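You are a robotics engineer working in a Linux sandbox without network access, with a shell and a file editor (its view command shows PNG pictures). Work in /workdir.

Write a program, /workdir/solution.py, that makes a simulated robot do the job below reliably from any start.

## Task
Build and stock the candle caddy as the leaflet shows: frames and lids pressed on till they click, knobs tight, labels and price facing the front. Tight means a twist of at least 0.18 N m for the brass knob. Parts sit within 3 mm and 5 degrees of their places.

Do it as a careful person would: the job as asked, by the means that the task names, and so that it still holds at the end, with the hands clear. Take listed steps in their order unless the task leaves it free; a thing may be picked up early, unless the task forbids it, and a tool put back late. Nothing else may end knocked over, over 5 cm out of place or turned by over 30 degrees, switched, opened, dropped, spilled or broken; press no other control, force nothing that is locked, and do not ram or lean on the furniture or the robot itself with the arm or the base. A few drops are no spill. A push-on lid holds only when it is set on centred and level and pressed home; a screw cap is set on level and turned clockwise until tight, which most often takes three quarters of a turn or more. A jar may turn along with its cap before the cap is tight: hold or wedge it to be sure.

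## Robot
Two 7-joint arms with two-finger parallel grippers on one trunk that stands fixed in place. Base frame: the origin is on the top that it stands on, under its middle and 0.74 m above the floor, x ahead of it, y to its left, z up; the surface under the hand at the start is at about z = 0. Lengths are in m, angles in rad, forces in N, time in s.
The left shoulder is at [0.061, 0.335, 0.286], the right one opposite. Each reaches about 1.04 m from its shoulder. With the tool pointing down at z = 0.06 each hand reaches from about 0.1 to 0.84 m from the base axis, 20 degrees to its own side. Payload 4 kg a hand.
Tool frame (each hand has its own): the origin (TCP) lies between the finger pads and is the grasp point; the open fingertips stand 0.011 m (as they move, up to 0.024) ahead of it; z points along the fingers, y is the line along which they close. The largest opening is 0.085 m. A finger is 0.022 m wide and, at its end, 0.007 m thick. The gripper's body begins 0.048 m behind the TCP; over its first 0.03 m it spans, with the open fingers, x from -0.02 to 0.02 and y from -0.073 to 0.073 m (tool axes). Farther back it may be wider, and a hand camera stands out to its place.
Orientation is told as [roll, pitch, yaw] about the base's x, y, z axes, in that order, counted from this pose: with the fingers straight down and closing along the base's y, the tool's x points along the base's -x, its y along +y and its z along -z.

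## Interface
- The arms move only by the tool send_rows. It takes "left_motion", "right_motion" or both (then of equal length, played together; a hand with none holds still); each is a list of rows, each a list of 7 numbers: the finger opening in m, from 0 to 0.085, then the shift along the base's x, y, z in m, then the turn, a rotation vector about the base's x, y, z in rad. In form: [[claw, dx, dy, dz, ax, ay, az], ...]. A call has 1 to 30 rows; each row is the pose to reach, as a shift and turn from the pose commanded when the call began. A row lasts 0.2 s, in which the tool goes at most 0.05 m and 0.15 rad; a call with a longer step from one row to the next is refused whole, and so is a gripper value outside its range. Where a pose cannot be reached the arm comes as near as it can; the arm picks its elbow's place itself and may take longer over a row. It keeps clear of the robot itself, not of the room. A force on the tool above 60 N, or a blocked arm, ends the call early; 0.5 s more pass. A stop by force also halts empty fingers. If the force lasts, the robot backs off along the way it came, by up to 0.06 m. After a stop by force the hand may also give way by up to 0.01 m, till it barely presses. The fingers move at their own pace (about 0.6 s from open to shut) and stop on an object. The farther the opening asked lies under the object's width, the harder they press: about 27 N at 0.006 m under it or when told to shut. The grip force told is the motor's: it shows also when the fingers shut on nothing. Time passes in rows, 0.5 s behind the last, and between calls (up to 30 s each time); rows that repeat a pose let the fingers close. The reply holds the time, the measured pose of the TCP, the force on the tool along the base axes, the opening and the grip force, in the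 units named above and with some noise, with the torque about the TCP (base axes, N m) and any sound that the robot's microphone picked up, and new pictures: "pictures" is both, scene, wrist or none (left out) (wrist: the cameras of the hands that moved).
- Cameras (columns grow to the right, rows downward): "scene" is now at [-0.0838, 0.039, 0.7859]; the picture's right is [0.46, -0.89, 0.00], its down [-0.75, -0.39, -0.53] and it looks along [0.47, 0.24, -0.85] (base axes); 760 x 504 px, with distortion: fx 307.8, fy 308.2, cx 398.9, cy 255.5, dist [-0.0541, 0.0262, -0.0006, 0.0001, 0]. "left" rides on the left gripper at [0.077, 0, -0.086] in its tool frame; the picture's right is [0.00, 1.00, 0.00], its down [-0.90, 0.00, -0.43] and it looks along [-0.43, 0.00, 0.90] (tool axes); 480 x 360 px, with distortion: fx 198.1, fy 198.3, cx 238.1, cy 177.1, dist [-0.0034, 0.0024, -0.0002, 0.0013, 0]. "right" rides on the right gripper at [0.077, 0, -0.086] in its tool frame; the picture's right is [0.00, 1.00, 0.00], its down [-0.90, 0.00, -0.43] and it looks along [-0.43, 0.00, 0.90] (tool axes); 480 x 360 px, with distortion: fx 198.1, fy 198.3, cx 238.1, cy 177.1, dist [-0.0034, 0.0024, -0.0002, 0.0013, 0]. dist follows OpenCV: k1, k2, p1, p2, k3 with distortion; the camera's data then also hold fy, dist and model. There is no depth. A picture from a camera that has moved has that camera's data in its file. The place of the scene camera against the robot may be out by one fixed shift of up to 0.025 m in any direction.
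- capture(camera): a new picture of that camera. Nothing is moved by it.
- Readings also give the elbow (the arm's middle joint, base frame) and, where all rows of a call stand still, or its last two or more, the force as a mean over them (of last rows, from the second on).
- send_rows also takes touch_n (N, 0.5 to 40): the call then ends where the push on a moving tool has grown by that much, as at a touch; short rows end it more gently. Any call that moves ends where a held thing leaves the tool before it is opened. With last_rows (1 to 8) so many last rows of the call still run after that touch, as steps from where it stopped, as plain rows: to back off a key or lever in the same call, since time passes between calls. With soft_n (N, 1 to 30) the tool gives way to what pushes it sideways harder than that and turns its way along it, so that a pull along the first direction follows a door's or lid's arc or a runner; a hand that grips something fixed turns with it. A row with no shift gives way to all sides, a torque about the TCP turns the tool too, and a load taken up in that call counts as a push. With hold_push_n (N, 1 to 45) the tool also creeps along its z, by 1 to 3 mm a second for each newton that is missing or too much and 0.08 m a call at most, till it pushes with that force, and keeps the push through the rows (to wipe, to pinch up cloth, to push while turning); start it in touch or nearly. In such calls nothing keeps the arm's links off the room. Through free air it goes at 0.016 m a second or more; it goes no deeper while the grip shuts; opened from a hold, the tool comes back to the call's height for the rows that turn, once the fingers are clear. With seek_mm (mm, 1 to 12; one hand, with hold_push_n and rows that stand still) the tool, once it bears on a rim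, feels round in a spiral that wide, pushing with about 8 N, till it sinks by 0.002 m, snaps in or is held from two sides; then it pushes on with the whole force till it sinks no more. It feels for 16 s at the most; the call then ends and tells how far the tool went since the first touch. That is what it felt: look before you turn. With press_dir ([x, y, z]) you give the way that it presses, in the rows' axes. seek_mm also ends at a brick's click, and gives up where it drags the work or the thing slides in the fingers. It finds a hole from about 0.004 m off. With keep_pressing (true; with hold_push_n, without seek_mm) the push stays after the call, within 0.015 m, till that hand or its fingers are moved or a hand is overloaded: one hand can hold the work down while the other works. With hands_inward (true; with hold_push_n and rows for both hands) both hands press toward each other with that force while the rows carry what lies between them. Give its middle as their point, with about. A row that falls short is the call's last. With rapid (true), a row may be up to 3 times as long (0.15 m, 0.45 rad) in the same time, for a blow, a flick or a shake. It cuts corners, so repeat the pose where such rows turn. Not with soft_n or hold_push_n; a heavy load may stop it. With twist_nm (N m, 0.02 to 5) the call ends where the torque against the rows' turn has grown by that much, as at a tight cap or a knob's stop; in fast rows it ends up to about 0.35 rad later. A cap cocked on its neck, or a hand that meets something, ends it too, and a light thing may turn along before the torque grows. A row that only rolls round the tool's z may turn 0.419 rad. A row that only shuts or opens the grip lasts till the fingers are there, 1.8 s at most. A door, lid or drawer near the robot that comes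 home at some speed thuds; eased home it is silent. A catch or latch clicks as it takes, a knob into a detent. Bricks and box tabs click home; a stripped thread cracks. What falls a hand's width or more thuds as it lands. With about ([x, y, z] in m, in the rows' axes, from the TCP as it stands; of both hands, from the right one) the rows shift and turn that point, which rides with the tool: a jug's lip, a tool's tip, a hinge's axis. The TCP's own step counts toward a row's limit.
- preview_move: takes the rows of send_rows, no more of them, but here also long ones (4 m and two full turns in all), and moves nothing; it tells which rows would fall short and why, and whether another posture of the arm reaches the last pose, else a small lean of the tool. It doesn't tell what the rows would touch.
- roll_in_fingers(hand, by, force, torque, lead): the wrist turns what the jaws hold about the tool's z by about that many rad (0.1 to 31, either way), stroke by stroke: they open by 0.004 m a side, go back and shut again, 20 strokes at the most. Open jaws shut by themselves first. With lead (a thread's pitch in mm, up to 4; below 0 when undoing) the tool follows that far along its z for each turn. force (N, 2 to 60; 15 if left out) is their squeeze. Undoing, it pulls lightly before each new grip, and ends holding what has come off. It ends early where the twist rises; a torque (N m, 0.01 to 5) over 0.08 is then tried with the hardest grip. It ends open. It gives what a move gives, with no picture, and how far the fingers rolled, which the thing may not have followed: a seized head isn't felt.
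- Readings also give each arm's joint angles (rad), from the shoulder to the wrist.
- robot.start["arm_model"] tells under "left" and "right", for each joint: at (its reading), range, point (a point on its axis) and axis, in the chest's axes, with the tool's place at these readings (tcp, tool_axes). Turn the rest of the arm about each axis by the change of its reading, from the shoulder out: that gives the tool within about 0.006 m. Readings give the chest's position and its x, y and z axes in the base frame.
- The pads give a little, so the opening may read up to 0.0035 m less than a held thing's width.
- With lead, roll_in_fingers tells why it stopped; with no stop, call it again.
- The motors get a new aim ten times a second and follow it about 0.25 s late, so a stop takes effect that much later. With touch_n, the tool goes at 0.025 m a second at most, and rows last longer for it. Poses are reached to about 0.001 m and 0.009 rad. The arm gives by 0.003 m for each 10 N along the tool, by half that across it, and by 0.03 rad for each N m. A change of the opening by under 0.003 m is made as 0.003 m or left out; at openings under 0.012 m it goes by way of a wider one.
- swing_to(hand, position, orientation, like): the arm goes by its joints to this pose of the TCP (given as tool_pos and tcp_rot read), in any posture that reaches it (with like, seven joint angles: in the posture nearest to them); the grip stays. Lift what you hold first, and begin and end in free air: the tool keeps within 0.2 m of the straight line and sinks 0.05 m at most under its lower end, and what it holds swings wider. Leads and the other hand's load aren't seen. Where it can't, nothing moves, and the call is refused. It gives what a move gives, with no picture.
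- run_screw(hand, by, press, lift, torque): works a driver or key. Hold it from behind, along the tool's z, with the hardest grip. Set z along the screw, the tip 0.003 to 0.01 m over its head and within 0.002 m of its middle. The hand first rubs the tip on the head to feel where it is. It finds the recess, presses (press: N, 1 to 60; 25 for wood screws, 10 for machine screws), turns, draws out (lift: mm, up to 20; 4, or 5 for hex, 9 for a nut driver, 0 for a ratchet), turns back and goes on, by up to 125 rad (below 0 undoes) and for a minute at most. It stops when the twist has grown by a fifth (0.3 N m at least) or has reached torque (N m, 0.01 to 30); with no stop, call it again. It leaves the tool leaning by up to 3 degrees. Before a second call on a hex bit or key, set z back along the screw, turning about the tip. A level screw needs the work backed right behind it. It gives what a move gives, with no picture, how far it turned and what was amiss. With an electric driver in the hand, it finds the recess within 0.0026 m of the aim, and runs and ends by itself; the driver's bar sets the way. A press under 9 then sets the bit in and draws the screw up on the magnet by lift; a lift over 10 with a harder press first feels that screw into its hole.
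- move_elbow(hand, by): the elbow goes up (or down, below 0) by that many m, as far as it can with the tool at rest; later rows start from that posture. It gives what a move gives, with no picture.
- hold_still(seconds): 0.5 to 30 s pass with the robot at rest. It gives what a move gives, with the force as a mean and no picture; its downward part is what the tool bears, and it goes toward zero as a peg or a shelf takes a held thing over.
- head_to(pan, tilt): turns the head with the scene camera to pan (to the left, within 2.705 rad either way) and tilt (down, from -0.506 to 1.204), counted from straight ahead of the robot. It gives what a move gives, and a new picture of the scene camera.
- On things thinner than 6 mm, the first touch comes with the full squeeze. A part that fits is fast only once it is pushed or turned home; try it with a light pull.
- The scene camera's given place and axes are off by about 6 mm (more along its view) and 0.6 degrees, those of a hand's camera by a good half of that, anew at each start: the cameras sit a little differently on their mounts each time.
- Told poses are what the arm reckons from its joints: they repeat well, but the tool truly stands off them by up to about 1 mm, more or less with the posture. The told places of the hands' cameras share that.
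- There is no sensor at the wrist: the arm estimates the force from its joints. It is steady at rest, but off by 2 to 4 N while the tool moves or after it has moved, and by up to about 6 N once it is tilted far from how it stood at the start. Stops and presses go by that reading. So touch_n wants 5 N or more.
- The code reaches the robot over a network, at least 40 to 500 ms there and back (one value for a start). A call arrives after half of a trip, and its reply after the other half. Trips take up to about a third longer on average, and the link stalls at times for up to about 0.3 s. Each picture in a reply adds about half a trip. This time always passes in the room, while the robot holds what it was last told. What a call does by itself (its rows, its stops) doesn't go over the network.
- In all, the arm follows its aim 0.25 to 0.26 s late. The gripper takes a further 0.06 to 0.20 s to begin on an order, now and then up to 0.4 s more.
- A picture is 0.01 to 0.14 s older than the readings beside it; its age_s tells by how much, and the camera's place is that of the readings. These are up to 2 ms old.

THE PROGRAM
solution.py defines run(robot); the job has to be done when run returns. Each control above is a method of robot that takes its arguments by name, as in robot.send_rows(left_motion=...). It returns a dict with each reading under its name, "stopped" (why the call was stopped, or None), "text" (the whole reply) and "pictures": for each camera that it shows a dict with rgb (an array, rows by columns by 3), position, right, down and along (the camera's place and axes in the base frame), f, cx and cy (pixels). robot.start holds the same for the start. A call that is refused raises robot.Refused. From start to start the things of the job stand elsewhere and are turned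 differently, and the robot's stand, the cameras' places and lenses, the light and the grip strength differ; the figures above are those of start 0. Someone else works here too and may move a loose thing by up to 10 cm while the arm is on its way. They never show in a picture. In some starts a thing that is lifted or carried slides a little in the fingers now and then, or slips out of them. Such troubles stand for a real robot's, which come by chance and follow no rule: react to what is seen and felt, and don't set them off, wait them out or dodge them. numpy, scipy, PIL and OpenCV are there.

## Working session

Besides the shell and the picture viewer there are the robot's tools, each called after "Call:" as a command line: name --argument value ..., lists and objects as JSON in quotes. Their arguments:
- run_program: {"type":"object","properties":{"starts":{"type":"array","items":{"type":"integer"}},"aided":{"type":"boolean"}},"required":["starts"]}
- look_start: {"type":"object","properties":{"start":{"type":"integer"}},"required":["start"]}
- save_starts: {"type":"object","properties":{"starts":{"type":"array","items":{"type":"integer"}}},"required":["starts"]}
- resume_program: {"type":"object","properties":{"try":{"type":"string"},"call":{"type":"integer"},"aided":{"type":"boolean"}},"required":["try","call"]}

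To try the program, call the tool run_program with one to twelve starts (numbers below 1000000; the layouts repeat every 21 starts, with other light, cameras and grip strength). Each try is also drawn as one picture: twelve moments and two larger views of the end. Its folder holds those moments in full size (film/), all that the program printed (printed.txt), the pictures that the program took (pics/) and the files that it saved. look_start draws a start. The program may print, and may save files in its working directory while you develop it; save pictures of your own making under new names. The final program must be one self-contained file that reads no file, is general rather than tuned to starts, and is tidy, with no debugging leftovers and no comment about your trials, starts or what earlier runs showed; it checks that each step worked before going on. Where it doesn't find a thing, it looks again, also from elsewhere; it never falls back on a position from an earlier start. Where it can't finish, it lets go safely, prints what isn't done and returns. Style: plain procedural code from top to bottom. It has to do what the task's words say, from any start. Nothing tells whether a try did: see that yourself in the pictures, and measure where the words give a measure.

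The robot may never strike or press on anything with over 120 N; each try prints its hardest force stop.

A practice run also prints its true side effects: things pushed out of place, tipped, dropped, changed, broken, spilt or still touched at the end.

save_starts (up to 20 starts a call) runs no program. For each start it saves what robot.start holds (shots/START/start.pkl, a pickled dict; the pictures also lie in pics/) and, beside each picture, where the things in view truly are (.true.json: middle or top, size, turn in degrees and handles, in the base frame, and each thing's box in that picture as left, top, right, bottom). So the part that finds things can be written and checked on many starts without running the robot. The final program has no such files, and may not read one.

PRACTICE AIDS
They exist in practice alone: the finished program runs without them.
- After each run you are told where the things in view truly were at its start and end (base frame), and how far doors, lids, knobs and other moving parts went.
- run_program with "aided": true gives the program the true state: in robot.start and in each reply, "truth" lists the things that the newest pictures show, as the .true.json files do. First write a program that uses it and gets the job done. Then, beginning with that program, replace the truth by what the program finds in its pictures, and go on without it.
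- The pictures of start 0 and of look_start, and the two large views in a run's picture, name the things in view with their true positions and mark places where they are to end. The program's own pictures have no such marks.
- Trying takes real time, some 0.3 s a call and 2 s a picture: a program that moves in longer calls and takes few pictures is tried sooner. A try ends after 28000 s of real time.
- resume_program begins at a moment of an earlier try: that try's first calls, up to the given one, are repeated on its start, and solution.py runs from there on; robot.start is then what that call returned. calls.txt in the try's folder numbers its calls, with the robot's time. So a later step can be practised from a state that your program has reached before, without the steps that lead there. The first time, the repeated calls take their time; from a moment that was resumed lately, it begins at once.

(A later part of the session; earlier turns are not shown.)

```bash
cd /workdir; cat src/10_head.py src/22_parts.py src/80_steps.py src/90_run.py
```

```text
"""Builds and stocks the candle caddy."""
from collections import namedtuple
from itertools import chain, islice, product

import cv2
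import numpy as np
from numpy.linalg import inv as inverse
from scipy.ndimage import gaussian_filter1d
from scipy.spatial.transform import Rotation

PI = np.pi
DOWN = np.diag([-1.0, 1.0, -1.0])      # tool axes with the fingers straight down

# What the program knows while it runs; filled in by run().
state = {}


class Mishap(Exception):
    """Something went wrong; the step has to be begun again."""


# ---------------------------------------------------------------- geometry

def frame(at=(0, 0, 0), axes=np.eye(3)):
    pose = np.eye(4)
    pose[:3, :3], pose[:3, 3] = axes, at
    return pose


def turn(x=0.0, y=0.0, z=0.0):
    return Rotation.from_rotvec([x, y, z]).as_matrix()


def upright(x, y, z, yaw):
    return frame((x, y, z), turn(z=yaw))


def apply(pose, points):
    return np.asarray(points, float) @ pose[:3, :3].T + pose[:3, 3]


def yaw_of(pose):
    return np.arctan2(pose[1, 0] - pose[0, 1], pose[0, 0] + pose[1, 1])


def lean_of(pose):
    return np.arccos(np.clip(pose[2, 2], -1, 1))


def is_tipped(*poses):
    return max(lean_of(pose) for pose in poses) > 0.3


def wrap(angle):
    return (angle + PI) % (2 * PI) - PI


def unit(vector):
    return vector / np.linalg.norm(vector, axis=-1, keepdims=True)


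def turn_between(a, b):
    """Rotation vector, in base axes, that takes the axes of pose a to those of pose b."""
    return Rotation.from_matrix(b[:3, :3] @ a[:3, :3].T).as_rotvec()


def distance(a, b):
    return np.linalg.norm(a[:3, 3] - b[:3, 3])


def difference(a, b):
    """The distance between two poses, or their turn as the way of a point 0.1 m out, whichever is more."""
    return max(distance(a, b), 0.1 * np.linalg.norm(turn_between(a, b)))


def apart(a, b):
    """The level distance between two poses."""
    return np.linalg.norm(a[:2, 3] - b[:2, 3])


def shifted(pose, by):
    return frame(pose[:3, 3] + by, pose[:3, :3])


def above(pose, height):
    return shifted(pose, (0, 0, height))


def around(count):
    return np.arange(count) * 2 * PI / count



def fence(half_x, half_y, foot, top):
    """A rail on balusters round a tray."""
    solids = []
    for side in (-1, 1):
        solids += [rod((-half_x, side * half_y, top), (half_x, side * half_y, top), 0.0018, "iron"),
                   rod((side * half_x, -half_y, top), (side * half_x, half_y, top), 0.0018, "iron")]
        solids += [disc(x, side * half_y, (foot, top), 0.0008, "iron") for x in np.linspace(-half_x, half_x, 9)]
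    return solids


def jar(colour):
    """A candle; its glossy side mirrors the table, so only rim and wax show their edges."""
    return [disc(0, 0, (0.0476, 0.0625), 0.0235, colour, bore=0.0204), disc(0, 0, (0, 0.0484), 0.0205, "wax"),
            disc(0, 0, (0, 0.0612), 0.0236, "unknown", bore=0.0233)]


def label(colour):
    """A candle's label and the glass round it: skins that reach by an arc to either side of the front."""
    return [dict(disc(0, 0, (0.022, 0.0525), 0.0238, "label"), arc=0.762),
            dict(disc(0, 0, (0.008, 0.0605), 0.0237, colour), arc=1.15)]


# Each part stands on z = 0 of its own frame. The caddy's length is x, and its front faces -y.
SIDES = (-1, 1)
POST_X, POST_Y = 0.145, 0.042
SHAPES = {
    "base": [block((-0.14, 0.14), (-0.05, 0.05), (0.010, 0.0117), "iron"),
             block((-0.0358, 0.0358), (-0.064, -0.05), (0.004, 0.018), "iron"),
             block((-0.0315, 0.0315), (-0.0606, -0.0546), (0.0179, 0.01805), "hole")]
    + fence(0.128, 0.047, 0.0117, 0.0347)
    + [block((i * 0.138, i * 0.152), (-0.05, 0.05), (0, 0.011), "iron") for i in SIDES]
    + [disc(i * POST_X, j * POST_Y, (0.011, 0.036), 0.0062, "iron") for i in SIDES for j in SIDES]
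    + [disc(i * POST_X, j * POST_Y, (0.0359, 0.03605), 0.0032, "hole") for i in SIDES for j in SIDES],
    "tier": [block((-0.1403, 0.1403), (-0.029, 0.029), (0, 0.003), "iron")]
    + fence(0.1206, 0.028, 0.003, 0.025)
    + [block((i * 0.1497, i * 0.158), (-0.029, 0.029), (0, 0.003), "iron") for i in SIDES]
    + [block((i * 0.13, i * 0.155), (j * 0.0097, j * 0.0288), (0, 0.003), "iron") for i in SIDES for j in SIDES],
    "frame": [block((-0.003, 0.003), (-0.008, 0.008), (0.1155, 0.2225), "iron"),
              block((-0.006, 0.006), (-0.029, 0.029), (0.110, 0.1157), "iron"),
              disc(0, 0, (0.2225, 0.25), 0.003, "steel")]
    + [disc(0, j * POST_Y, (0, 0.057), 0.0026, "iron") for j in SIDES]
    + [disc(0, j * POST_Y, (0.022, 0.0257), 0.0056, "iron") for j in SIDES]
    + [rod((0, j * POST_Y, 0.057), (0, j * 0.0225, 0.110), 0.0026, "iron") for j in SIDES],
    "bar": [block((-0.163, 0.163), (-0.0109, 0.0109), (0, 0.0158), "walnut")]
    + [disc(i * POST_X, 0, (0.0157, 0.01585), 0.0049, "hole") for i in SIDES],
    "brown candle": jar("brown"),
    "green candle": jar("green"),
    "lid": [disc(0, 0, (0.007, 0.0158), 0.0245, "oak"), disc(0, 0, (0.0158, 0.017), 0.0233, "oak"),
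            disc(0, 0, (0, 0.007), 0.019, "unknown")],
    "knob": [disc(0, 0, (0, 0.019), 0.0125, "brass"), disc(0, 0, (0.019, 0.024), 0.0083, "brass")],
    "sign": [block((-0.03, 0.03), (-0.002, 0.002), (0, 0.0346), "oak"),
             block((-0.03, 0.03), (-0.0021, -0.002), (0, 0.0346), "slate")],
    "stand": [block((-0.0398, 0.0398), (-0.0198, 0.0198), (0, 0.0176), "oak")],
    "rack": [block((-0.073, 0.073), (-0.06, 0.06), (0, 0.028), "oak")],
}


def family(kind):
    return kind.split()[-1]


def is_round(kind):
    return all(solid["round"] for solid in SHAPES[kind])


def tip_of(gap):
    """How far the fingertips stand ahead of the tool point."""
    return 0.011 + 0.013 * (1 - min(gap / 0.085, 1) ** 2.3)


def hand_solids(gap):
    """Fingers, linkage, body, wrist and camera, in the tool's frame."""
    tip, inner = tip_of(gap), gap / 2
    solids = [disc(0, 0, (-0.15, -0.078), 0.04, "unknown"), disc(0, 0, (-0.35, -0.14), 0.047, "unknown"),
              block((-0.02, 0.02), (-0.064 - gap / 9, 0.064 + gap / 9), (-0.1, -0.048), "unknown"),
              block((0.03, 0.1), (-0.05, 0.05), (-0.14, -0.09), "unknown")]
    for side in SIDES:
        solids += [block((-0.011, 0.011), (side * inner, side * (inner + 0.008)), (tip - 0.02, tip), "unknown"),
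                   block((-0.012, 0.012), (side * inner, side * (inner + 0.015)), (tip - 0.04, tip - 0.018), "unknown"),
                   block((-0.02, 0.02), (side * (inner - 0.004), side * (inner + 0.03)), (-0.05, tip - 0.038), "unknown")]
    return solids


def surface_points(solids, spacing=0.007):
    """Points spread over the surfaces of solids."""
    clouds = []
    for solid in solids:
        half = solid["half"]
        grid = np.stack(np.meshgrid(*(np.linspace(-1, 1, int(2 * h / spacing) + 2) for h in half)), -1).reshape(-1, 3)
        grid = grid[np.abs(grid).max(1) == 1]
        if solid["round"]:
            grid[:, :2] *= np.abs(grid[:, :2]).max(1, keepdims=True) / (np.hypot(grid[:, :1], grid[:, 1:2]) + 1e-9)
        clouds.append(apply(solid["pose"], grid * half))
    cloud = np.vstack(clouds)
    return cloud[np.unique(np.round(cloud / 0.003), axis=0, return_index=True)[1]]


def bounds_of(points):
    return block(*zip(points.min(0), points.max(0)), "unknown")


def gaps_to(solids, points):
    """How far each point lies from the nearest of some solids; below zero inside one."""
    gaps = np.full(len(points), np.inf)
    for solid in solids:
        local = np.abs(apply(inverse(solid["pose"]), points))
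        if solid["round"]:
            beyond = np.column_stack([np.hypot(local[:, 0], local[:, 1]), local[:, 2]]) - solid["half"][1:]
        else:
            beyond = local - solid["half"]
        gaps = np.minimum(gaps, np.linalg.norm(np.maximum(beyond, 0), axis=1) + np.minimum(beyond.max(1), 0))
    return gaps


SURFACES = {kind: surface_points(solids) for kind, solids in SHAPES.items()}
BOUNDS = {kind: bounds_of(points) for kind, points in SURFACES.items()}


def middle_of(kind, pose):
    return frame((pose @ BOUNDS[kind]["pose"])[:3, 3])


def resting(kind, axes):
    """The pose of a part that rests on the table with its axes turned so, and its middle over the origin."""
    points = SURFACES[kind] @ axes.T
    return frame((*-(points.min(0) + points.max(0))[:2] / 2, -points[:, 2].min()), axes)

# ---------------------------------------------------------------- the steps of the leaflet

# Name, kind of part, what it goes on, and where on that.
STEPS = [("left lower candle", "brown candle", "base", (-0.085, 0, 0.0117)),
         ("middle lower candle", "green candle", "base", (0, 0, 0.0117)),
         ("right lower candle", "brown candle", "base", (0.085, 0, 0.0117)),
         ("left lower lid", "lid", "left lower candle", (0, 0, 0.0565)),
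         ("middle lower lid", "lid", "middle lower candle", (0, 0, 0.0565)),
         ("right lower lid", "lid", "right lower candle", (0, 0, 0.0565)),
         ("left frame", "frame", "base", (-POST_X, 0, 0.012)),
         ("right frame", "frame", "base", (POST_X, 0, 0.012)),
         ("upper tier", "tier", "base", (0, 0, 0.1277)),
         ("left upper candle", "green candle", "upper tier", (-0.05, 0, 0.003)),
         ("right upper candle", "brown candle", "upper tier", (0.05, 0, 0.003)),
         ("left upper lid", "lid", "left upper candle", (0, 0, 0.0565)),
         ("right upper lid", "lid", "right upper candle", (0, 0, 0.0565)),
         ("handle bar", "bar", "base", (0, 0, 0.2345)),
         ("left knob", "knob", "left frame", (0, 0, 0.2441)),
         ("right knob", "knob", "right frame", (0, 0, 0.2441)),
         ("price sign", "sign", "base", (0, -0.0576, 0.008))]
TOPPLING = turn(y=PI / 2 - 0.2)        # on its rim and leaning, so that a lid falls upright
THREAD, PITCH = 0.0056, 0.001          # a knob runs this far down its stud in all, and in each turn


def hover_over(thing):
    """Brings the hand that has set a part down over it again, with the fingers open."""
    how = handling_of(thing)
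    over, opening = above(thing["pose"] @ thing["grip"], how.lift), min(OPEN, how.width + SPARE)
    if difference(tool(thing["hand"]), over) > 0.025 or state["gap"][thing["hand"]] != opening:
        travel(thing["hand"], over, opening)


def press_home(hand, forces):
    """Pushes straight down, harder and harder, till a click has been heard. Returns whether it was."""
    for force in forces:
        if "snap" not in state["heard"]:
            follow(hand, [state["aim"][hand]] * 10, hold_push_n=force, press_dir=[0, 0, -1])
    return "snap" in state["heard"]


def press_lid(hand, lid):
    """Presses on the middle of a lid with the shut fingertips."""
    axes = state["aim"][hand][:3, :3]
    edge = np.array([-0.011 * np.sign(axes[2, 0].round(1)), 0, tip_of(0)])
    set_gap(hand, 0)
    lower(hand, frame(apply(lid["pose"], (0, 0, 0.022)) - axes @ edge, axes), touch_n=TOUCH)
    lid["fast"] = lid["placed"] = press_home(hand, (24, 36))
    rise(hand, 0.05)
    if not lid["fast"]:
        raise Mishap("the lid does not click")
    put(lid, lid["support"]["pose"] @ lid["seat"])


def true_up(lid):
    """Looks whether a candle has slid or turned while its lid went on, and sets it right by the lid."""
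    hand, candle, how = lid["hand"], lid["support"], HANDLING["lid"]
    for allowed in (0.0015, 0.0018, 0.0022):
        view = find_front(hand, candle)
        if view is None:
            raise Mishap("the candle's label is not to be seen")
        for thing in (candle["support"], candle):
            sight(view, thing, NEARBY, candle["pose"])
        goal = candle["support"]["pose"] @ candle["seat"]
        if apart(candle["pose"], goal) < allowed and abs(turn_between(candle["pose"], goal)[2]) < 25 * allowed:
            return
        hover_over(lid)
        lower(hand, lid["pose"] @ lid["grip"], touch_n=TOUCH)
        set_gap(hand, how.width - SQUEEZE)
        held = inverse(tool(hand)) @ candle["pose"] @ lid["seat"]
        held[1, 3] = 0                 # the fingers have centred the lid
        aim = goal @ lid["seat"] @ inverse(held)
        glide(hand, aim)
        settle(hand, aim, 0.0005)
        put(candle, goal)
        set_gap(hand, how.width + SPARE)
        rise(hand, how.lift)
    raise Mishap("the candle does not stand true")


def roll(hand, knob, by, torque):
    """Turns a knob on its stud, clockwise by above zero. Returns whether the twist has risen to torque."""
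    reply = call("roll_in_fingers", hand=hand, by=by, force=20, lead=1000 * PITCH * np.sign(by), torque=torque)
    state["aim"][hand] = tool(hand)
    knob["turned"] = max(0, knob["turned"] + reply["fingers rolled"])
    set_gap(hand, HANDLING["knob"].width + SPARE)
    return "twist" in str(reply["stopped"])


def screw_on(hand, knob):
    """Runs a knob down its stud till it is tight; where it jams on the way, it is backed off a turn."""
    how, loose = HANDLING["knob"], knob["pose"] @ knob["grip"]
    start, stiff = pointing(loose[:3, 3], polar(hand, loose)[1] + 1), False    # from here the wrist has room to roll
    for _ in range(10):
        sunk = min(THREAD, PITCH * knob["turned"] / (2 * PI))
        travel(hand, above(start, how.lift), how.width + SPARE)
        if lower(hand, above(start, -sunk), touch_n=TOUCH) and tool(hand)[2, 3] > start[2, 3] + 0.003:
            rise(hand, how.lift)
            state["base"]["lost"] = True
            raise Mishap("the knob is not where it was")
        if not stiff:
            stiff = roll(hand, knob, 16, 0.25)
        elif sunk < 0.6 * THREAD:
            roll(hand, knob, -2 * PI, 0.25)
            stiff = False
        else:
            stiff = knob["fast"] = roll(hand, knob, 2, 0.32) or sunk == THREAD
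        rise(hand, how.lift)
        if knob["fast"]:
            put(knob, above(knob["pose"], -THREAD))
            return
    knob["placed"] = PITCH * knob["turned"] / (2 * PI) < 2 * THREAD      # else it has not taken to the thread
    raise Mishap("the knob does not come tight")


def carry(thing, seat, support=None):
    """Takes a thing to another place on the table, or into a holder."""
    if not state["load"]:
        fetch(thing, place_of(support, seat))
    set_down(support, seat)
    let_go(support, seat)


def stand_up(thing, support, seat):
    """Turns a part that has fallen over a quarter turn towards upright, or else on the table so that it can be."""
    if "holder" in thing:
        holder, place = thing["holder"]
        goals = [(place, holder), (place @ frame(axes=turn(z=PI)), holder), (seat, support)]
    else:
        axes = UPRIGHT if lean_of(thing["pose"]) < 2 and thing["kind"] != "lid" else TOPPLING
        goals = [(place, None) for place in islice(free_places(thing, axes), 24)]
    efforts = [effort_of(thing, place_of(holder, place)) for place, holder in goals]
    if min(efforts, default=np.inf) < np.inf:
        carry(thing, *goals[np.argmin(efforts)])
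    else:
        carry(thing, stopover(thing, thing, [place_of(holder, place) for place, holder in goals[:8]]))
    search(thing["hand"], thing)


def front_known(thing):
    """Looks for a part's front if it has one. Returns whether there is no doubt left about it."""
    if not thing.get("front") and family(thing["kind"]) in ("candle", "sign"):
        thing["front"] = find_front("left", thing) is not None
        return thing["front"]
    return True


def make_way(thing):
    """Takes the nearest loose part aside if that keeps the fingers off a thing."""
    loose = [other for other in state["things"] if other is not thing and not other["support"]
             and family(other["kind"]) in FALLS]
    gaps = [clearance([BOUNDS[thing["kind"]]], thing["pose"], apply(other["pose"], SURFACES[other["kind"]]))
            for other in loose]
    if min(gaps, default=1) < 0.04 and plan(thing, thing["pose"]) is None:
        other = loose[np.argmin(gaps)]
        carry(other, stopover(other, other, []))


def take_up(thing, support, seat):
    """Gets a part into a hand that can set it in its seat, if need be by way of other places on the table."""
    if not thing["support"]:
        make_way(thing)
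    for _ in range(4):
        if is_tipped(thing["pose"]):
            stand_up(thing, support, seat)
    if is_tipped(thing["pose"]):
        raise Mishap(f"the {thing['kind']} does not stay upright")
    goal, mover = support["pose"] @ seat, thing
    if thing["support"] and thing["support"]["kind"] == "stand":
        mover = thing["support"]
    if not front_known(thing) or plan(thing, goal) is None:
        if mover is not thing:
            mover.setdefault("home", mover["pose"])
        carry(mover, stopover(mover, thing, [goal]))
    if not front_known(thing):
        raise Mishap(f"the {thing['kind']}'s front is not to be seen")
    fetch(thing, goal)


def make_room():
    """Takes the bar aside if it lies so close that no hand would fit between it and the upper tier."""
    bar = next(thing for thing in state["things"] if thing["kind"] == "bar")
    if room_beside(bar["pose"]) < 0.108 or state["load"]:
        seat = next(frame(at) for _, kind, _, at in STEPS if kind == "bar")
        carry(bar, stopover(bar, bar, [state["base"]["pose"] @ seat]))


def look_ahead(thing, support, seat):
    """Looks at a seat with the empty hand: at a stud from all round, else from where the hand will hold the part."""
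    goal = support["pose"] @ seat
    way = plan(thing, goal)
    if way and thing["kind"] == "knob":
        views = max(views_round(way["hand"], goal[:3, 3], 0.17, (0, -0.3, 0.3)), key=len, default=[])
        pose, agreement, _ = fit(views, support, NEARBY, goal, np.zeros(6))
        if agreement < LEAST_AGREEMENT:
            state["base"]["lost"] = True
            raise Mishap("the stud is not where it was")
        put(support, pose)
    elif way:
        travel(way["hand"], above(goal @ way["grip"], handling_of(thing).hover), OPEN)
        sight(take_view(way["hand"]), support)


def bring(thing, support, seat):
    """Takes a part to its seat and leaves it there; a frame is pressed home first, a knob started on its thread."""
    if state["load"] and state["load"]["thing"] is not thing:
        put_back()
    if not state["load"]:
        if thing["kind"] in HIDING:
            look_ahead(thing, support, seat)
        take_up(thing, support, seat)
    hand, state["heard"] = state["load"]["hand"], ""
    set_down(support, seat)
    if thing["kind"] == "frame" and not press_home(hand, (24, 36)):
        rise(hand, HANDLING["frame"].hover)
        raise Mishap("the frame does not click")
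    if thing["kind"] == "knob":
        thing["turned"] = 0
        roll(hand, thing, 3, 0.25)
    thing.update(seat=seat, placed=True, fast=thing["kind"] in ("frame", "lid") and "snap" in state["heard"])
    let_go(support, seat)


def bar_on_studs(hand, bar):
    """The bar's pose as views from all round show it: down on both frames, or with one end caught on a stud."""
    views = max(views_round(hand, bar["pose"][:3, 3], 0.3, (0.3, 0)), key=len, default=[])
    results = [fit(views, bar, (0.002, 0.002, 0.01, 0.02, 0.08, 0.01), bar["pose"],
                   np.array([0, 0, 0.0138 * abs(side), 0, 0.095 * side, 0])) for side in (0, -1, 1)]
    pose, agreement, _ = max(results, key=lambda result: result[1])
    return pose if agreement > LEAST_AGREEMENT else None


def inspect(thing):
    """Looks whether a part sits right; if not, it counts as loose again."""
    hand, kind, goal = thing["hand"], family(thing["kind"]), thing["support"]["pose"] @ thing["seat"]
    if kind == "bar":
        pose = bar_on_studs(hand, thing)
    else:
        hover_over(thing)
        view = take_view(hand)
        pose = home_in(view, thing, {"tier": PERCHED, "sign": LEANING}.get(kind, NEARBY))
    thing["placed"] = False
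    if pose is None:
        thing["lost"] = True
        raise Mishap(f"the {thing['kind']} has not stayed in its place")
    put(thing, pose)
    if kind == "candle" and not (read_label([view], thing) or find_front(hand, thing)):
        raise Mishap("the candle's label is not to be seen")
    pose, askew = thing["pose"], {"candle": 0.2, "sign": 0.07}.get(kind, 0.05)     # a candle is trued by its lid
    if apart(pose, goal) > 0.0028 or distance(pose, goal) > 0.005 or np.linalg.norm(turn_between(pose, goal)) > askew:
        thing["misplaced"] = thing.get("misplaced", 0) + 1
        raise Mishap(f"the {thing['kind']} does not sit right")
    put(thing, upright(*pose[:2, 3], goal[2, 3], yaw_of(pose)))
    thing["placed"] = True


def install(thing, support, seat):
    """Brings a part to its seat, looks whether it sits right and makes it fast there."""
    if not thing.get("placed"):
        bring(thing, support, seat)
    if thing["kind"] == "knob":
        screw_on(thing["hand"], thing)
    elif not thing["fast"]:
        inspect(thing)
        if thing["kind"] == "lid":
            press_lid(thing["hand"], thing)
    if thing["kind"] == "lid":
        true_up(thing)


def easiest(kind, goal, used):
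    """The unused part of a kind that is easiest to bring to goal."""
    spare = [thing for thing in state["things"] if thing["kind"] == kind and not any(thing is part for part in used)]
    return spare[0] if len(spare) == 1 else min(
        spare, key=lambda thing: effort_of(thing, goal) + 3 * apart(thing["pose"], goal))


def begin(robot):
    """Notes what is known before the robot has looked round."""
    state.update(robot=robot, readings=dict(robot.start), things=[], load=None, heard="", parked=set(), mishaps=0,
                 open=TABLE_TOP, fixtures=TRUNK, seen=np.zeros((0, 3)))
    state["aim"] = {hand: tool(hand) for hand in HANDS}
    state["gap"] = {hand: OPEN for hand in HANDS}
    state["mount"] = {hand: np.eye(4) for hand in HANDS}


def withdraw():
    """Sets down whatever is still held, and takes both hands clear."""
    load = state["load"]
    for last_resort in (False, True):
        try:
            if state["load"] and holding():
                if last_resort:
                    glide(load["hand"], above(tool(load["hand"]), -load["thing"]["pose"][2, 3] - 0.01), touch_n=TOUCH)
                    let_go(None, load["thing"]["pose"])
                else:
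                    put_back()
        except Mishap as mishap:
            print(f"While letting go: {mishap}")
    state["load"] = None
    for hand in HANDS:
        try:
            park(hand)
        except Mishap as mishap:
            print(f"While taking the {hand} hand clear: {mishap}")


def run(robot):
    begin(robot)
    done = {}
    try:
        persist(survey)
        done["base"] = state["base"] = next(thing for thing in state["things"] if thing["kind"] == "base")
        for hand in HANDS[::-1]:
            persist(calibrate, hand, done["base"])
        for name, kind, support, at in STEPS:
            if kind == "tier":
                persist(make_room)
            part = easiest(kind, done[support]["pose"] @ frame(at), done.values())
            persist(install, part, done[support], frame(at))
            done[name] = part
        for thing in state["things"]:
            if "home" in thing:
                persist(carry, thing, thing["home"])
        print("The caddy is built and stocked.")
    except Exception as mishap:
        print(f"Stopped: {mishap}. Not done: {', '.join(step[0] for step in STEPS if step[0] not in done) or 'tidying up'}.")
    withdraw()
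```

```bash
cd /workdir; cat src/60_plan.py src/70_handle.py; cat dev/eng.py tmp/setup.py dev/lg.sh dev/c.sh
```

```text
# ---------------------------------------------------------------- choosing hand and grip

# How a kind of part is handled:
#   spots       points between the pads, the best first; lowest: the height down to which the fingers reach
#   middles     the heights at which it is held when it has fallen over, the best first
#   width       between the pads; heading: the camera's side; leans: of the hand, the best first
#   directions  in how many the grip can be turned round the part; even: whether the part fits in each of them
#   lift        from this far above, the part is looked at and taken; hover: the same for its seat
#   entry       this far above its seat the part first meets it; depth: once below this, it is in
Handling = namedtuple("Handling", "spots lowest middles width heading leans directions even lift hover entry depth")
LEANS = (0, -0.2, 0.2, -0.4, 0.4, -0.6, 0.6)
HANDLING = {
    "candle": Handling([(0, 0, 0.046)], 0.031, [0.038], 0.047, -PI / 2, LEANS, 24, False, 0.06, 0.04, 0.008, 0.004),
    "lid": Handling([(0, 0, 0.012)], 0.0045, [0.002], 0.0485, 0, LEANS[:5], 16, True, 0.07, 0.035, 0.006, 0.0034),
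    "frame": Handling([(0, 0, 0.2)], 0.186, [0.14, 0.17, 0.2], 0.016, 0, LEANS[:5], 2, True, 0.085, 0.05, 0.024, 0.012),
    "tier": Handling([(0, 0, 0.023)], 0.006, [0.012], 0.0595, 0, LEANS[:5], 2, True, 0.13, 0.16, 0.135, 0.01),
    "bar": Handling([(x, 0, 0.009) for x in (0.05, 0.085, -0.11, 0.12)], 0.002, [0.008], 0.022, 0, LEANS, 2, True,
                    0.08, 0.06, 0.028, 0.008),
    "knob": Handling([(0, 0, 0.012)], 0.0045, [0.011], 0.0255, 0, LEANS[:1], 16, True, 0.07, 0.035, 0.0065, 0.003),
    "sign": Handling([(0, y, 0.021) for y in (-0.006, -0.0085)], 0.0125, [0.015], 0.06, -PI / 2, (0.3, 0.2, 0.4, 0.55),
                     1, False, 0.07, 0.045, 0.01, 0.005),
    "stand": Handling([(0, 0, 0.011)], 0.005, [0.009], 0.04, 0, LEANS[:5], 2, False, 0.07, 0.05, 0.002, 0.003)}
SPARE = 0.016                          # the fingers open this much wider than what they take
SQUEEZE = 0.0075                       # and are told to shut this much narrower
SKIM = 0.001                           # the fingertips stay this far over the table


def handling_of(thing):
    return HANDLING[family(thing["kind"])]


def grips_for(thing, goal):
    """Tool poses in a part's frame with which it can be taken and set at goal: (effort, the grip in each direction)."""
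    how = handling_of(thing)
    tipped = is_tipped(thing["pose"], goal)
    spots, leans = ([(0, 0, z) for z in how.middles], np.linspace(-2.5, 2.5, 36)) if tipped else (how.spots, how.leans)
    spins = [frame(axes=turn(z=direction)) for direction in around(max(how.directions, 2 * tipped))]
    for (rank, point), lean in product(enumerate(spots), leans):
        grips = [spin @ pointing(point, how.heading, lean) for spin in spins]
        if tipped:
            ends = [min((pose @ grip for grip in grips), key=lambda end: end[2, 2]) for pose in (thing["pose"], goal)]
            effort = 4 + 4 * max(end[2, 2] for end in ends)
            past = min(0.008, *((end[2, 3] - SKIM - 0.011 * abs(end[2, 0])) / max(-end[2, 2], 0.1) for end in ends))
        else:
            effort = 2 * abs(lean - leans[0])
            past = (point[2] - how.lowest - 0.011 * abs(np.sin(lean))) / np.cos(lean)
        if effort < 2.05 or not tipped:
            yield effort + rank, [grip @ frame((0, 0, past - tip_of(how.width))) for grip in grips]


def strain(hand, pose, lift, solids, points):
    """How awkward it is for a hand to come down to a pose from lift above it; infinite if it can't."""
    low, high = (posture(hand, above(pose, height)) for height in (0, lift))
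    if low is None or high is None or abs(pose[2, 1]) > 0.2 or over_table(solids, pose) < SKIM / 2:
        return np.inf
    room = min(clearance(solids, above(pose, height), points) for height in (0, lift / 2, lift))
    folds = np.array([low[3], high[3]])
    return (np.inf if room < 0.0005 else 0) + 120 * max(0, 0.01 - room) + 2 * max(0, abs(low[6]) - 2.3) \
        + 4 * np.maximum(0, np.maximum(0.75 - folds, folds - 2.35)).max()


def plan(thing, goal):
    """The easiest way to bring a thing to goal: effort, hand, its pose at the thing and its grip at goal. Or None."""
    how, points = handling_of(thing), obstacles(thing)
    solids = hand_solids(how.width + SPARE)
    round_about = [points[np.linalg.norm(points[:, :2] - pose[:2, 3], axis=1) < 0.32] for pose in (thing["pose"], goal)]
    whim = np.random.default_rng(state["mishaps"])     # after mishaps, other ways get their turn
    best = {"effort": np.inf}
    for hand in HANDS:
        for effort, grips in grips_for(thing, goal):
            effort += 0.8 * (hand in state["parked"]) + 0.4 * (hand == "right")
            luck = whim.uniform(0, 0.3 * state["mishaps"], len(grips))
            if effort >= best["effort"]:
                continue
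            take, leave = (np.array([strain(hand, pose @ grip, lift, solids, some) for grip in grips])
                           for pose, lift, some in zip((thing["pose"], goal), (how.lift, how.hover), round_about))
            if thing.get("front"):
                take += np.minimum(np.abs(wrap(around(len(grips)))), 1) ** 2 * 1.5     # keep the label in view
            first, second = (np.array([(0 if angles is None else angles[6]) for angles in (
                posture(hand, pose @ grip) for grip in grips)]) for pose in (thing["pose"], goal))
            take += luck + 0.15 * np.abs(first - reading(hand, "joint angles")[6])
            if thing["kind"] == "knob":
                leave += 0.5 * np.maximum(0, MIRROR[hand] * second + 0.5)      # keep room for the wrist to roll
            totals = effort + take[:, None] + leave + 0.1 * np.abs(first[:, None] - second)
            totals[~(how.even | np.eye(len(grips), dtype=bool))] = np.inf
            i, j = np.unravel_index(totals.argmin(), totals.shape)
            if totals[i, j] < best["effort"] and route(
                    hand, above(thing["pose"] @ grips[i], how.lift), above(goal @ grips[j], how.hover),
                    {"thing": thing, "held": inverse(grips[i]), "width": how.width}):
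                best = {"effort": totals[i, j], "hand": hand, "grasp": thing["pose"] @ grips[i], "grip": grips[j]}
    return best if "hand" in best else None


def effort_of(thing, goal):
    way = plan(thing, goal)
    return way["effort"] if way else np.inf


def room_beside(pose):
    """How far a place lies from the line between the caddy's frames."""
    x, y, _ = np.abs(apply(inverse(state["base"]["pose"]), pose[:3, 3]))
    return np.hypot(max(0, x - POST_X), y)


def free_places(thing, axes):
    """Free poses on the table for a thing with its axes turned so, those in easiest reach of both arms first."""
    points, box, rest = obstacles(thing), [BOUNDS[thing["kind"]]], resting(thing["kind"], axes)
    places = [place for place in GRID[::8, ::8].reshape(-1, 2) if room_beside(upright(*place, 0, 0)) > 0.125
              and cv2.pointPolygonTest(state["table"], tuple(place.tolist()), True) > 0.02]
    places.sort(key=lambda at: sum((np.linalg.norm(at - shoulder[:2]) - 0.45) ** 2 for shoulder in SHOULDER.values()))
    for count, place in enumerate(places):
        poses = (upright(*place, 0, yaw) @ rest for yaw in around(12) * 5 + count)
        yield from islice((pose for pose in poses if clearance(box, pose, points) > 0.025), 2)


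def stopover(mover, thing, goals):
    """A place to which mover can be taken so that thing, which is it or stands in it, can go on to one of the goals."""
    start, best = mover["pose"], (np.inf, None)
    for count, place in enumerate(free_places(mover, start[:3, :3])):
        effort = effort_of(mover, place)
        if effort < best[0]:
            put(mover, place)
            effort += min((effort_of(thing, goal) for goal in goals), default=0)
            put(mover, start)
            best = min(best, (effort, place), key=lambda choice: choice[0])
        if count >= (16 if best[1] is not None else 80):
            break
    if best[1] is None:
        raise Mishap(f"no hand can bring the {thing['kind']} to its place")
    return best[1]


# ---------------------------------------------------------------- taking and setting down

NEARBY = (0.002, 0.002, FIXED, FIXED, FIXED, 0.01)
PERCHED = (0.0005, 0.002, 0.003, 0.02, 0.02, 0.01)
LEANING = (0.002, 0.0005, FIXED, 0.1, FIXED, 0.01)
IN_FINGERS = (0.0007, 0.0005, 0.005, 0.015, 0.04, 0.01)     # a load slides down, or swings between the pads
HIDING = ("tier", "bar", "knob")       # in the hand, these hide their seats
PROBES = [0.0013 * side * np.array([x, y, 0])
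          for x, y in ((0, 0), (0, 1), (1, 0), (0, 2), (1.2, 1.2), (1.2, -1.2), (2, 0)) for side in SIDES]


def place_of(support, seat):
    return support["pose"] @ seat if support else seat


def approach(thing, goal):
    """Brings a hand over a thing, as far as need be for the thing to be seen. Returns the way it is to be taken."""
    how, hand = handling_of(thing), None
    for _ in range(4):
        way = plan(thing, goal)
        if way is None:
            break
        if hand == way["hand"] and np.linalg.norm(turn_between(tool(hand), way["grasp"])) < 0.45:
            return way
        hand = way["hand"]
        travel(hand, above(way["grasp"], how.lift), min(OPEN, how.width + SPARE))
        if is_tipped(thing["pose"], goal):
            return way
        view = take_view(hand)
        for other in state["things"]:
            if not other["support"] and not rests_on(thing, other) and apart(other["pose"], thing["pose"]) < 0.11:
                pose = home_in(view, other, STANDING)
                put(other, other["pose"] if pose is None else pose)
        sight(view, thing)
    raise Mishap(f"the {thing['kind']} cannot be taken as it stands")


def fetch(thing, goal):
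    """Takes a thing up with a grip in which it can be set down at goal."""
    how, way, tipped = handling_of(thing), approach(thing, goal), is_tipped(thing["pose"], goal)
    hand, grasp, pose = way["hand"], way["grasp"], None
    unseen = tipped or (thing["kind"] == "sign" and way["grip"][2, 2] > -0.94)     # too flat a view to measure it
    thing["pose"] = grasp @ inverse(way["grip"])       # a part that fits in several directions has no front of its own
    if not lower(hand, grasp, touch_n=TOUCH) or distance(tool(hand), grasp) < 0.003:
        settle(hand, grasp, 0.001)
        width = set_gap(hand, how.width - SQUEEZE)
        if abs(width - how.width) < 0.003:
            pose = tool(hand) @ inverse(way["grip"]) if unseen else home_in(take_view(hand), thing, NEARBY)
    if pose is None:
        thing["lost"] = tipped
        set_gap(hand, min(OPEN, how.width + SPARE))
        rise(hand, above(grasp, how.lift)[2, 3] - tool(hand)[2, 3])
        raise Mishap(f"the fingers have missed the {thing['kind']}")
    state["load"] = {"thing": thing, "hand": hand, "held": inverse(tool(hand)) @ pose, "width": width, "tries": 0,
                     "grip": inverse(pose) @ tool(hand), "unseen": unseen,
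                     "from": (thing["support"], inverse(place_of(thing["support"], np.eye(4))) @ pose)}
    thing["support"] = None
    rise(hand, how.lift)


def check_load(view):
    """Measures how the load sits in the fingers now."""
    load = state["load"]
    thing, here = load["thing"], view["tool"]
    spread = np.array(IN_FINGERS) * ((0.4, 1, 1, 1, 0.25, 1) if thing["kind"] == "sign" else 1)     # only its top shows
    put(thing, here @ load.get("first measured", load["held"]))        # so that the errors of many looks don't add up
    pose = home_in(view, thing, spread, pointing(here[:3, 3], heading_of(here)))
    if pose is None:
        raise Mishap(f"the {thing['kind']} has shifted in the fingers")
    put(thing, pose)
    if family(thing["kind"]) == "candle" and thing.get("front"):
        read_label([view], thing)
    load["held"] = inverse(here) @ thing["pose"]
    load.setdefault("first measured", load["held"])


def set_down(support, seat):
    """Lowers the load into its seat on a support, or onto the table, and keeps hold of it."""
    load = state["load"]
    hand, how = load["hand"], handling_of(load["thing"])
    travel(hand, above(place_of(support, seat) @ inverse(load["held"]), how.hover))
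    for probe in PROBES[load["thing"].get("misplaced", 0):]:
        view = take_view(hand)
        if not load["unseen"]:
            check_load(view)
        if support and load["thing"]["kind"] not in HIDING:
            sight(view, support, NEARBY, place_of(support, seat))
        goal = place_of(support, seat @ frame(probe)) @ inverse(load["held"])
        if np.linalg.norm(turn_between(tool(hand), goal)) > 0.25:
            travel(hand, above(goal, how.hover))
        over = above(goal, how.entry + 0.004)
        landed = lower(hand, over, touch_n=TOUCH)
        if not landed:
            settle(hand, over, 0.0006, load["held"][:3, 3])
            near = above(state["aim"][hand], -how.entry)
            landed = follow(hand, line(state["aim"][hand], near, 0.02) + line(near, above(near, -0.013), 0.00105),
                            touch_n=TOUCH)
        if landed and tool(hand)[2, 3] - goal[2, 3] < (how.depth if support else 0.01):
            return
        rise(hand, goal[2, 3] + how.hover - tool(hand)[2, 3])
    raise Mishap(f"the {load['thing']['kind']} does not go into its place")


def let_go(support, seat):
    """Opens the fingers on a load that stands in its seat, and takes the hand up."""
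    load, state["load"] = state["load"], None
    thing, how = load["thing"], handling_of(load["thing"])
    put(thing, place_of(support, seat))
    thing.update(support=support, hand=load["hand"], grip=inverse(thing["pose"]) @ tool(load["hand"]))
    set_gap(load["hand"], min(OPEN, how.width + SPARE))
    rise(load["hand"], how.lift)


def put_back():
    """Returns the load to where it was taken from; by feel, if it sits too askew to be measured."""
    load = state["load"]
    hand, (support, seat) = load["hand"], load["from"]
    if load["tries"] < 3 and holding():
        set_down(support, seat)
    else:
        grasp = place_of(support, seat) @ load["grip"]
        load.update(tries=3, width=float(reading(hand, "finger_gap")), held=above(inverse(load["grip"]), 0.04))
        travel(hand, above(grasp, handling_of(load["thing"]).lift + 0.02))
        settle(hand, state["aim"][hand], 0.0006)
        glide(hand, above(grasp, -0.003), 0.003, touch_n=TOUCH)
        load["thing"]["lost"] = True
    let_go(support, seat)


def recover():
    """Sorts out what a mishap has left: a load that is gone or will not go in, and things that are lost."""
    load = state["load"]
    if load:
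        call("hold_still", seconds=0.5)
    if load and reading(load["hand"], "finger_gap") < state["gap"][load["hand"]] + 0.002:
        state["load"], thing, (support, seat) = None, load["thing"], load["from"]
        fell_back = apart(thing["pose"], place_of(support, seat)) < 0.02
        put(thing, place_of(support, seat) if fell_back else upright(*thing["pose"][:2, 3], 0, yaw_of(thing["pose"])))
        thing.update(lost=True, support=support if fell_back else None)
        rise(load["hand"], 0.05)
    elif load:
        load["tries"] += 1
        if load["tries"] > 1 or not holding():
            put_back()
    for thing in state["things"]:
        if thing.get("lost"):
            search(state["load"]["hand"] if state["load"] else "left", thing)


def persist(action, *arguments):
    """Does something, and begins it anew after a mishap."""
    points = obstacles()
    state.update(stops=[], tall=points[(points[:, 2] > 0.2) & (points[:, 0] > 0.15)])
    for state["mishaps"] in range(12):
        try:
            recover()
            return action(*arguments)
        except (Mishap, ValueError) as mishap:
            print(f"Trying again: {mishap}")
            last = mishap
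    raise last
from scipy.optimize import least_squares
import glob,json,pickle,os
_root='/workdir/src/'
for _f in sorted(glob.glob(_root+'*.py')):
    exec(compile(open(_f).read(),_f,'exec'),globals())
np.set_printoptions(precision=4,suppress=True,linewidth=170)
CAM_IN_TOOL=frame((0.077,0,-0.086),np.array([[0,1,0],[-0.9029,0,-0.4298],[-0.4298,0,0.9029]]).T)
def loadview(f,mount=None,gap=0.085):
    f=f[:-4] if f.endswith('.png') else f
    c=json.load(open(f+'.json')); rgb=cv2.imread(f+'.png')[:,:,::-1].astype(np.float32)
    A=np.array([c['right'],c['down'],c['along']]).T;U,_,Vt=np.linalg.svd(A)
    told=frame(c['position'],U@Vt)
    g=rgb.sum(2); white=np.median(rgb[g>np.percentile(g,70)],0)
    v=dict(rgb=rgb/white,raw=rgb,told=told,camera=told,lens=np.array([[c['f'],0,c['cx']],[0,c['fy'],c['cy']],[0,0,1]]),dist=np.array(c['dist'],float),gap=gap,name=f)
    v['tool']=told@inverse(CAM_IN_TOOL)
    if mount is not None: v['camera']=told@frame(mount[:3],turn(*mount[3:]))
    return v
def overlay(view,edges_list,sc=3,gamma=0.7):
    im=(255*np.clip(view['rgb']*0.9,0,1)**gamma).astype(np.uint8)[:,:,::-1]
    im=cv2.resize(im,None,fx=sc,fy=sc,interpolation=cv2.INTER_CUBIC)
    for e in edges_list:
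        if e is None: continue
        for i,p in enumerate(e['pixels']):
            q=tuple(int(round(x)) for x in (p+0.5)*sc-0.5)
            ok='found' in e and e['found'][i]
            cv2.circle(im,q,1,((0,255,0) if np.linalg.norm(e['target'][i]-p)<0.6 else (0,200,255)) if ok else (0,0,255),-1)
    return im
def wireframe(view,scene,sc=3,gamma=0.6):
    H,W=view['rgb'].shape[:2]
    im=(255*np.clip(view['rgb']*0.9,0,1)**gamma).astype(np.uint8)[:,:,::-1]
    im=cv2.resize(im,None,fx=sc,fy=sc,interpolation=cv2.INTER_CUBIC)
    for solids,pose in scene:
        for s in solids:
            sh,d,w=edges_of(s,apply(inverse(pose@s['pose']),view['camera'][:3,3]),view['lens'][0,0]*1.5)
            P=apply(pose@s['pose'],sh*s['half']);px=project(view,P)
            ok=in_picture(view,px,0)
            if not ok.any(): continue
            P,px,w=P[ok],px[ok],w[ok]
            vis=cast(view,scene,px)[1]>np.linalg.norm(P-view['camera'][:3,3],axis=1)-0.0005-4*w
            for p in px[vis]:
                q=np.round((p+0.5)*sc-0.5).astype(int); im[q[1],q[0]]=(0,0,255)
    return im
def ortho(view,pose,nx,ny,res):
    u,v=np.meshgrid((np.arange(nx)-(nx-1)/2)*res,-(np.arange(ny)-(ny-1)/2)*res)
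    im=sample(view['rgb'],project(view,apply(pose,np.stack([u,v,0*u],-1))))
    return (255*np.clip(im*0.9,0,1)**0.6).astype(np.uint8)[:,:,::-1].copy()
def ruler(im,res,step=0.01):
    H,W=im.shape[:2]
    for t in np.arange(-0.3,0.3,step):
        x=int(round(t/res+(W-1)/2));y=int(round(t/res+(H-1)/2));big=abs(round(t/step))%5==0
        cv2.line(im,(x,0),(x,14 if big else 6),(0,0,255));cv2.line(im,(0,y),(14 if big else 6,y),(0,0,255))
    return im
def finger_tip(gap): return 0.011+0.013*(1-(gap/0.085)**2.3)
def grip0(gap):
    tip=finger_tip(gap);g=gap/2
    s=[block((-0.04,0.04),(-0.045,0.045),(-0.09,-0.066),'unknown'),block((-0.021,0.021),(-0.075,0.075),(-0.09,-0.046),'unknown')]
    for k in(-1,1):
        s+=[block((-0.013,0.013),(k*(g-0.001),k*(g+0.017)),(tip-0.04,tip+0.002),'unknown'),block((-0.022,0.022),(k*(g-0.012),k*(g+0.04)),(-0.05,tip-0.034),'unknown')]
    return s
def geofit(views,make,par,poses,free,mount,fitmount=False,reaches=(6,3,2,2),others=lambda v:[],full=False,which=None):
    """par: dict of geometry; poses: list of [x,y,yaw,(z)] ; which: pose index per view"""
    which=which or [0]*len(views)
    x=np.r_[mount,-0.1,np.ravel(poses),[par[k] for k in free]]; L=len(poses[0]); n=len(poses)*L
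    def unpack(x):
        p=dict(par);p.update(zip(free,x[7+n:]))
        Ps=[frame((a[0],a[1],a[3] if L>3 else 0),(turn(a[4],a[5],0) if L>4 else np.eye(3))@turn(z=a[2])) for a in x[7:7+n].reshape(-1,L)]
        return frame(x[:3],turn(*x[3:6])),x[6],Ps,make(p),p
    x0=x.copy()
    for reach in reaches:
        M,sw,Ps,S,p=unpack(x);E=[]
        for v,w in zip(views,which):
            v['camera']=v['told']@M
            e=expected_edges(v,S,Ps[w],[(hand_solids(v['gap']),v['tool'])]+others(v)); E.append(e and find_edges(v,e,reach))
        def res(x):
            M,sw,Ps,S,p=unpack(x);out=[]
            PO=np.array([s['pose'] for s in S]);HA=np.array([s['half'] for s in S])
            for v,e,w in zip(views,E,which):
                if e is None: continue
                o=e['owner'];loc=e['shares']*HA[o];BO=np.array([s['bore'] for s in S])[o];rad=np.hypot(*e['shares'][:,:2].T);inn=(BO>0)&(rad<0.999)
                loc[inn,:2]=e['shares'][inn,:2]/rad[inn,None]*BO[inn,None];pts=np.einsum('nij,nj->ni',PO[o,:3,:3],loc)+PO[o,:3,3]
                out.append(misses(v,dict(e,points=pts),Ps[w],sw,v['told']@M)[e['found']])
            out.append((x[:6]-x0[:6])*(10 if fitmount else 1e6)); out.append((x[7+n:]-x0[7+n:])*100); out.append([(x[6]+0.1)*1e4]); out.append(x[7:7+n]-x0[7:7+n])
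            return np.concatenate(out)
        r=least_squares(res,x,loss='soft_l1',f_scale=reach/8,x_scale=1e-3,max_nfev=25);x=r.x
    M,sw,Ps,S,p=unpack(x)
    print('mount',x[:6],'swell',round(x[6],3),'poses',x[7:7+n],'mad',np.median(np.abs(r.fun)),len(r.fun))
    print({k:round(float(p[k])*1000,2) for k in free})
    for v in views: v['camera']=v['told']@M
    return x[:6],Ps,S,p,E

def crop(v,scene,P,w=480,h=480,sc=6,gamma=1.0):
    x,y=(project(v,np.array(P,float))*sc).astype(int); im=cv2.copyMakeBorder(wireframe(v,scene,sc,gamma),h,h,w,w,0); return im[y+h//2:y+h//2+h,x+w//2:x+w//2+w]

NAMES={'caddy base':'base','upper tier':'tier','wooden handle bar':'bar','small brown candle':'brown candle','small green candle':'green candle','chalk price sign':'sign','end frame':'frame','brass knob':'knob','small candle lid':'lid'}
def truth_things(s):
    T=[]
    seen=set()
    for f in sorted(glob.glob(f'/workdir/shots/{s%21}/pics/*.true.json')):
        for t in json.load(open(f))['things']:
            if t['name'] not in NAMES: continue
            key=(t['name'],tuple(t['centre']))
            if key in seen: continue
            seen.add(key)
            k=NAMES[t['name']]; P=upright(*t['centre'][:2],t['foot_top_z'][0],np.radians(t['yaw']))
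            if k=='base': P=P@frame((0,0.007,0))
            T.append(dict(kind=k,pose=P))
            if k=='sign': T.append(dict(kind='stand',pose=P@frame((0,0,-0.006))))
    F=[t['pose'] for t in T if t['kind']=='frame']
    if len(F)==2: T.append(dict(kind='rack',pose=upright(*(F[0][:2,3]+F[1][:2,3])/2,0,yaw_of(F[0]))))
    return T
def survey_views(s,run='018'):
    return [loadview(f) for f in sorted(glob.glob(f'/workdir/runs/{run}_start{s}/pics/*left.png'))[1:6]]

def rundir(run,s): return f'/workdir/runs/{int(run):03d}_start{s}'
_cache={}
def runlog(run,s):
    if (run,s) not in _cache: _cache[run,s]=pickle.load(open(rundir(run,s)+'/views.pkl','rb'))
    return _cache[run,s]
def runview(run,s,call):
    """the view taken at a call; sets state['things'] as they were believed then"""
    V,H=runlog(run,s); r=[v for v in V if v['call']==call][0]
    F=sorted((f for f in glob.glob(rundir(run,s)+'/pics/*.png') if not os.path.basename(f).startswith('000')),key=lambda f:int(os.path.basename(f).split('_')[0]))
    v=loadview(F[[x is r for x in V].index(True)])
    v=whiten(dict(v,rgb=v['raw'],camera=r['camera'],tool=r['tool'],gap=r['gap'],truth=r['truth'],load=r['load'],call=call))
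    state['things']=[dict(kind=k,pose=P,support=None) for k,P in r['things']]
    return v
def runfits(run,s,call): return [h for h in runlog(run,s)[1] if h['call']==call]
def fitpic(v,thing,pose,sc=3,box=None):
    e=expected_edges(v,solids_of(thing),pose,surroundings(v,thing)); e=e and find_edges(v,e,2)
    im=overlay(v,[e],sc)
    if box:
        px=project(v,apply(pose,SURFACES[thing['kind']]).mean(0)); x,y=(px*sc).astype(int); im=cv2.copyMakeBorder(im,box*3,box*3,box*3,box*3,0); x=int(np.clip(x,0,480*sc));y=int(np.clip(y,0,360*sc)); im=im[y+box*3-box//2:y+box*3+box//2,x+box*3-box//2:x+box*3+box//2]
    return im
def runfit(run,s,call,k=-1):
    """view, thing and record of the k-th fit at a call, with state['things'] as they were"""
    v=runview(run,s,call); h=runfits(run,s,call)[k]; state['things']=pickle.loads(pickle.dumps(h['full']))
    return v,state['things'][h['index']],h
def grid(ims,cols):
    ims=ims+[0*ims[0]]*(-len(ims)%cols); return np.vstack([np.hstack(ims[i:i+cols]) for i in range(0,len(ims),cols)])
exec(open('dev/eng.py').read())
import time,sys,pickle
class R: pass
def setup(s):
    r=R(); r.start=pickle.load(open(f'shots/{s}/start.pkl','rb')); begin(r)
    T=truth_things(s)
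    for t in T: t['support']=None
    for t in T:
        if t['kind']=='frame': t['support']=[x for x in T if x['kind']=='rack'][0]
        if t['kind']=='sign': t['support']=[x for x in T if x['kind']=='stand'][0]
    rng=np.random.default_rng(s); state['things']=T
    for k,n,lo,hi in(('lid',5,(0.36,-0.2),(0.56,0.0)),('brown candle',3,(0.25,0.5),(0.45,0.68)),('green candle',2,(0.25,0.5),(0.45,0.68))):
        while sum(t['kind']==k for t in T)<n:
            P=upright(*rng.uniform(lo,hi),0,0)
            if gaps_to([BOUNDS[k]],apply(inverse(P),obstacles())).min()>0.02: T.append(dict(kind=k,pose=P,support=None))
    fence_off(); state['base']=[t for t in T if t['kind']=='base'][0]
    state['parked']={'right'}
    return T
#!/bin/bash
# lg.sh run start [from to]
f=/workdir/runs/$(printf %03d $((10#$1)))_start$2/log.txt
if [ -n "$3" ]; then awk -v a=$3 -v b=$4 '/^  #/{n=substr($1,2)+0} n>=a&&n<=b' $f; else cat $f; fi | sed -E 's/\[ +/[/g; s/ +\]/]/g; s/([0-9])\.([] ])/\1\2/g; s/  +/ /g' | cut -c1-${W:-190}
#!/bin/bash
sed -E "s/\[ +/[/g; s/ +\]/]/g; s/([0-9])\.([] ])/\1\2/g; s/  +/ /g; s/sw-?[0-9]+ q7 [-0-9.]+//; s/the force on the tool changed.*w//; s/\{'touch_n': 6\}/T/; s/ tilt 0//; s/; the comm.*//; s/< act < persist.*//; s/ t[0-9]+ / /" | cut -c1-${W:-150}
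```

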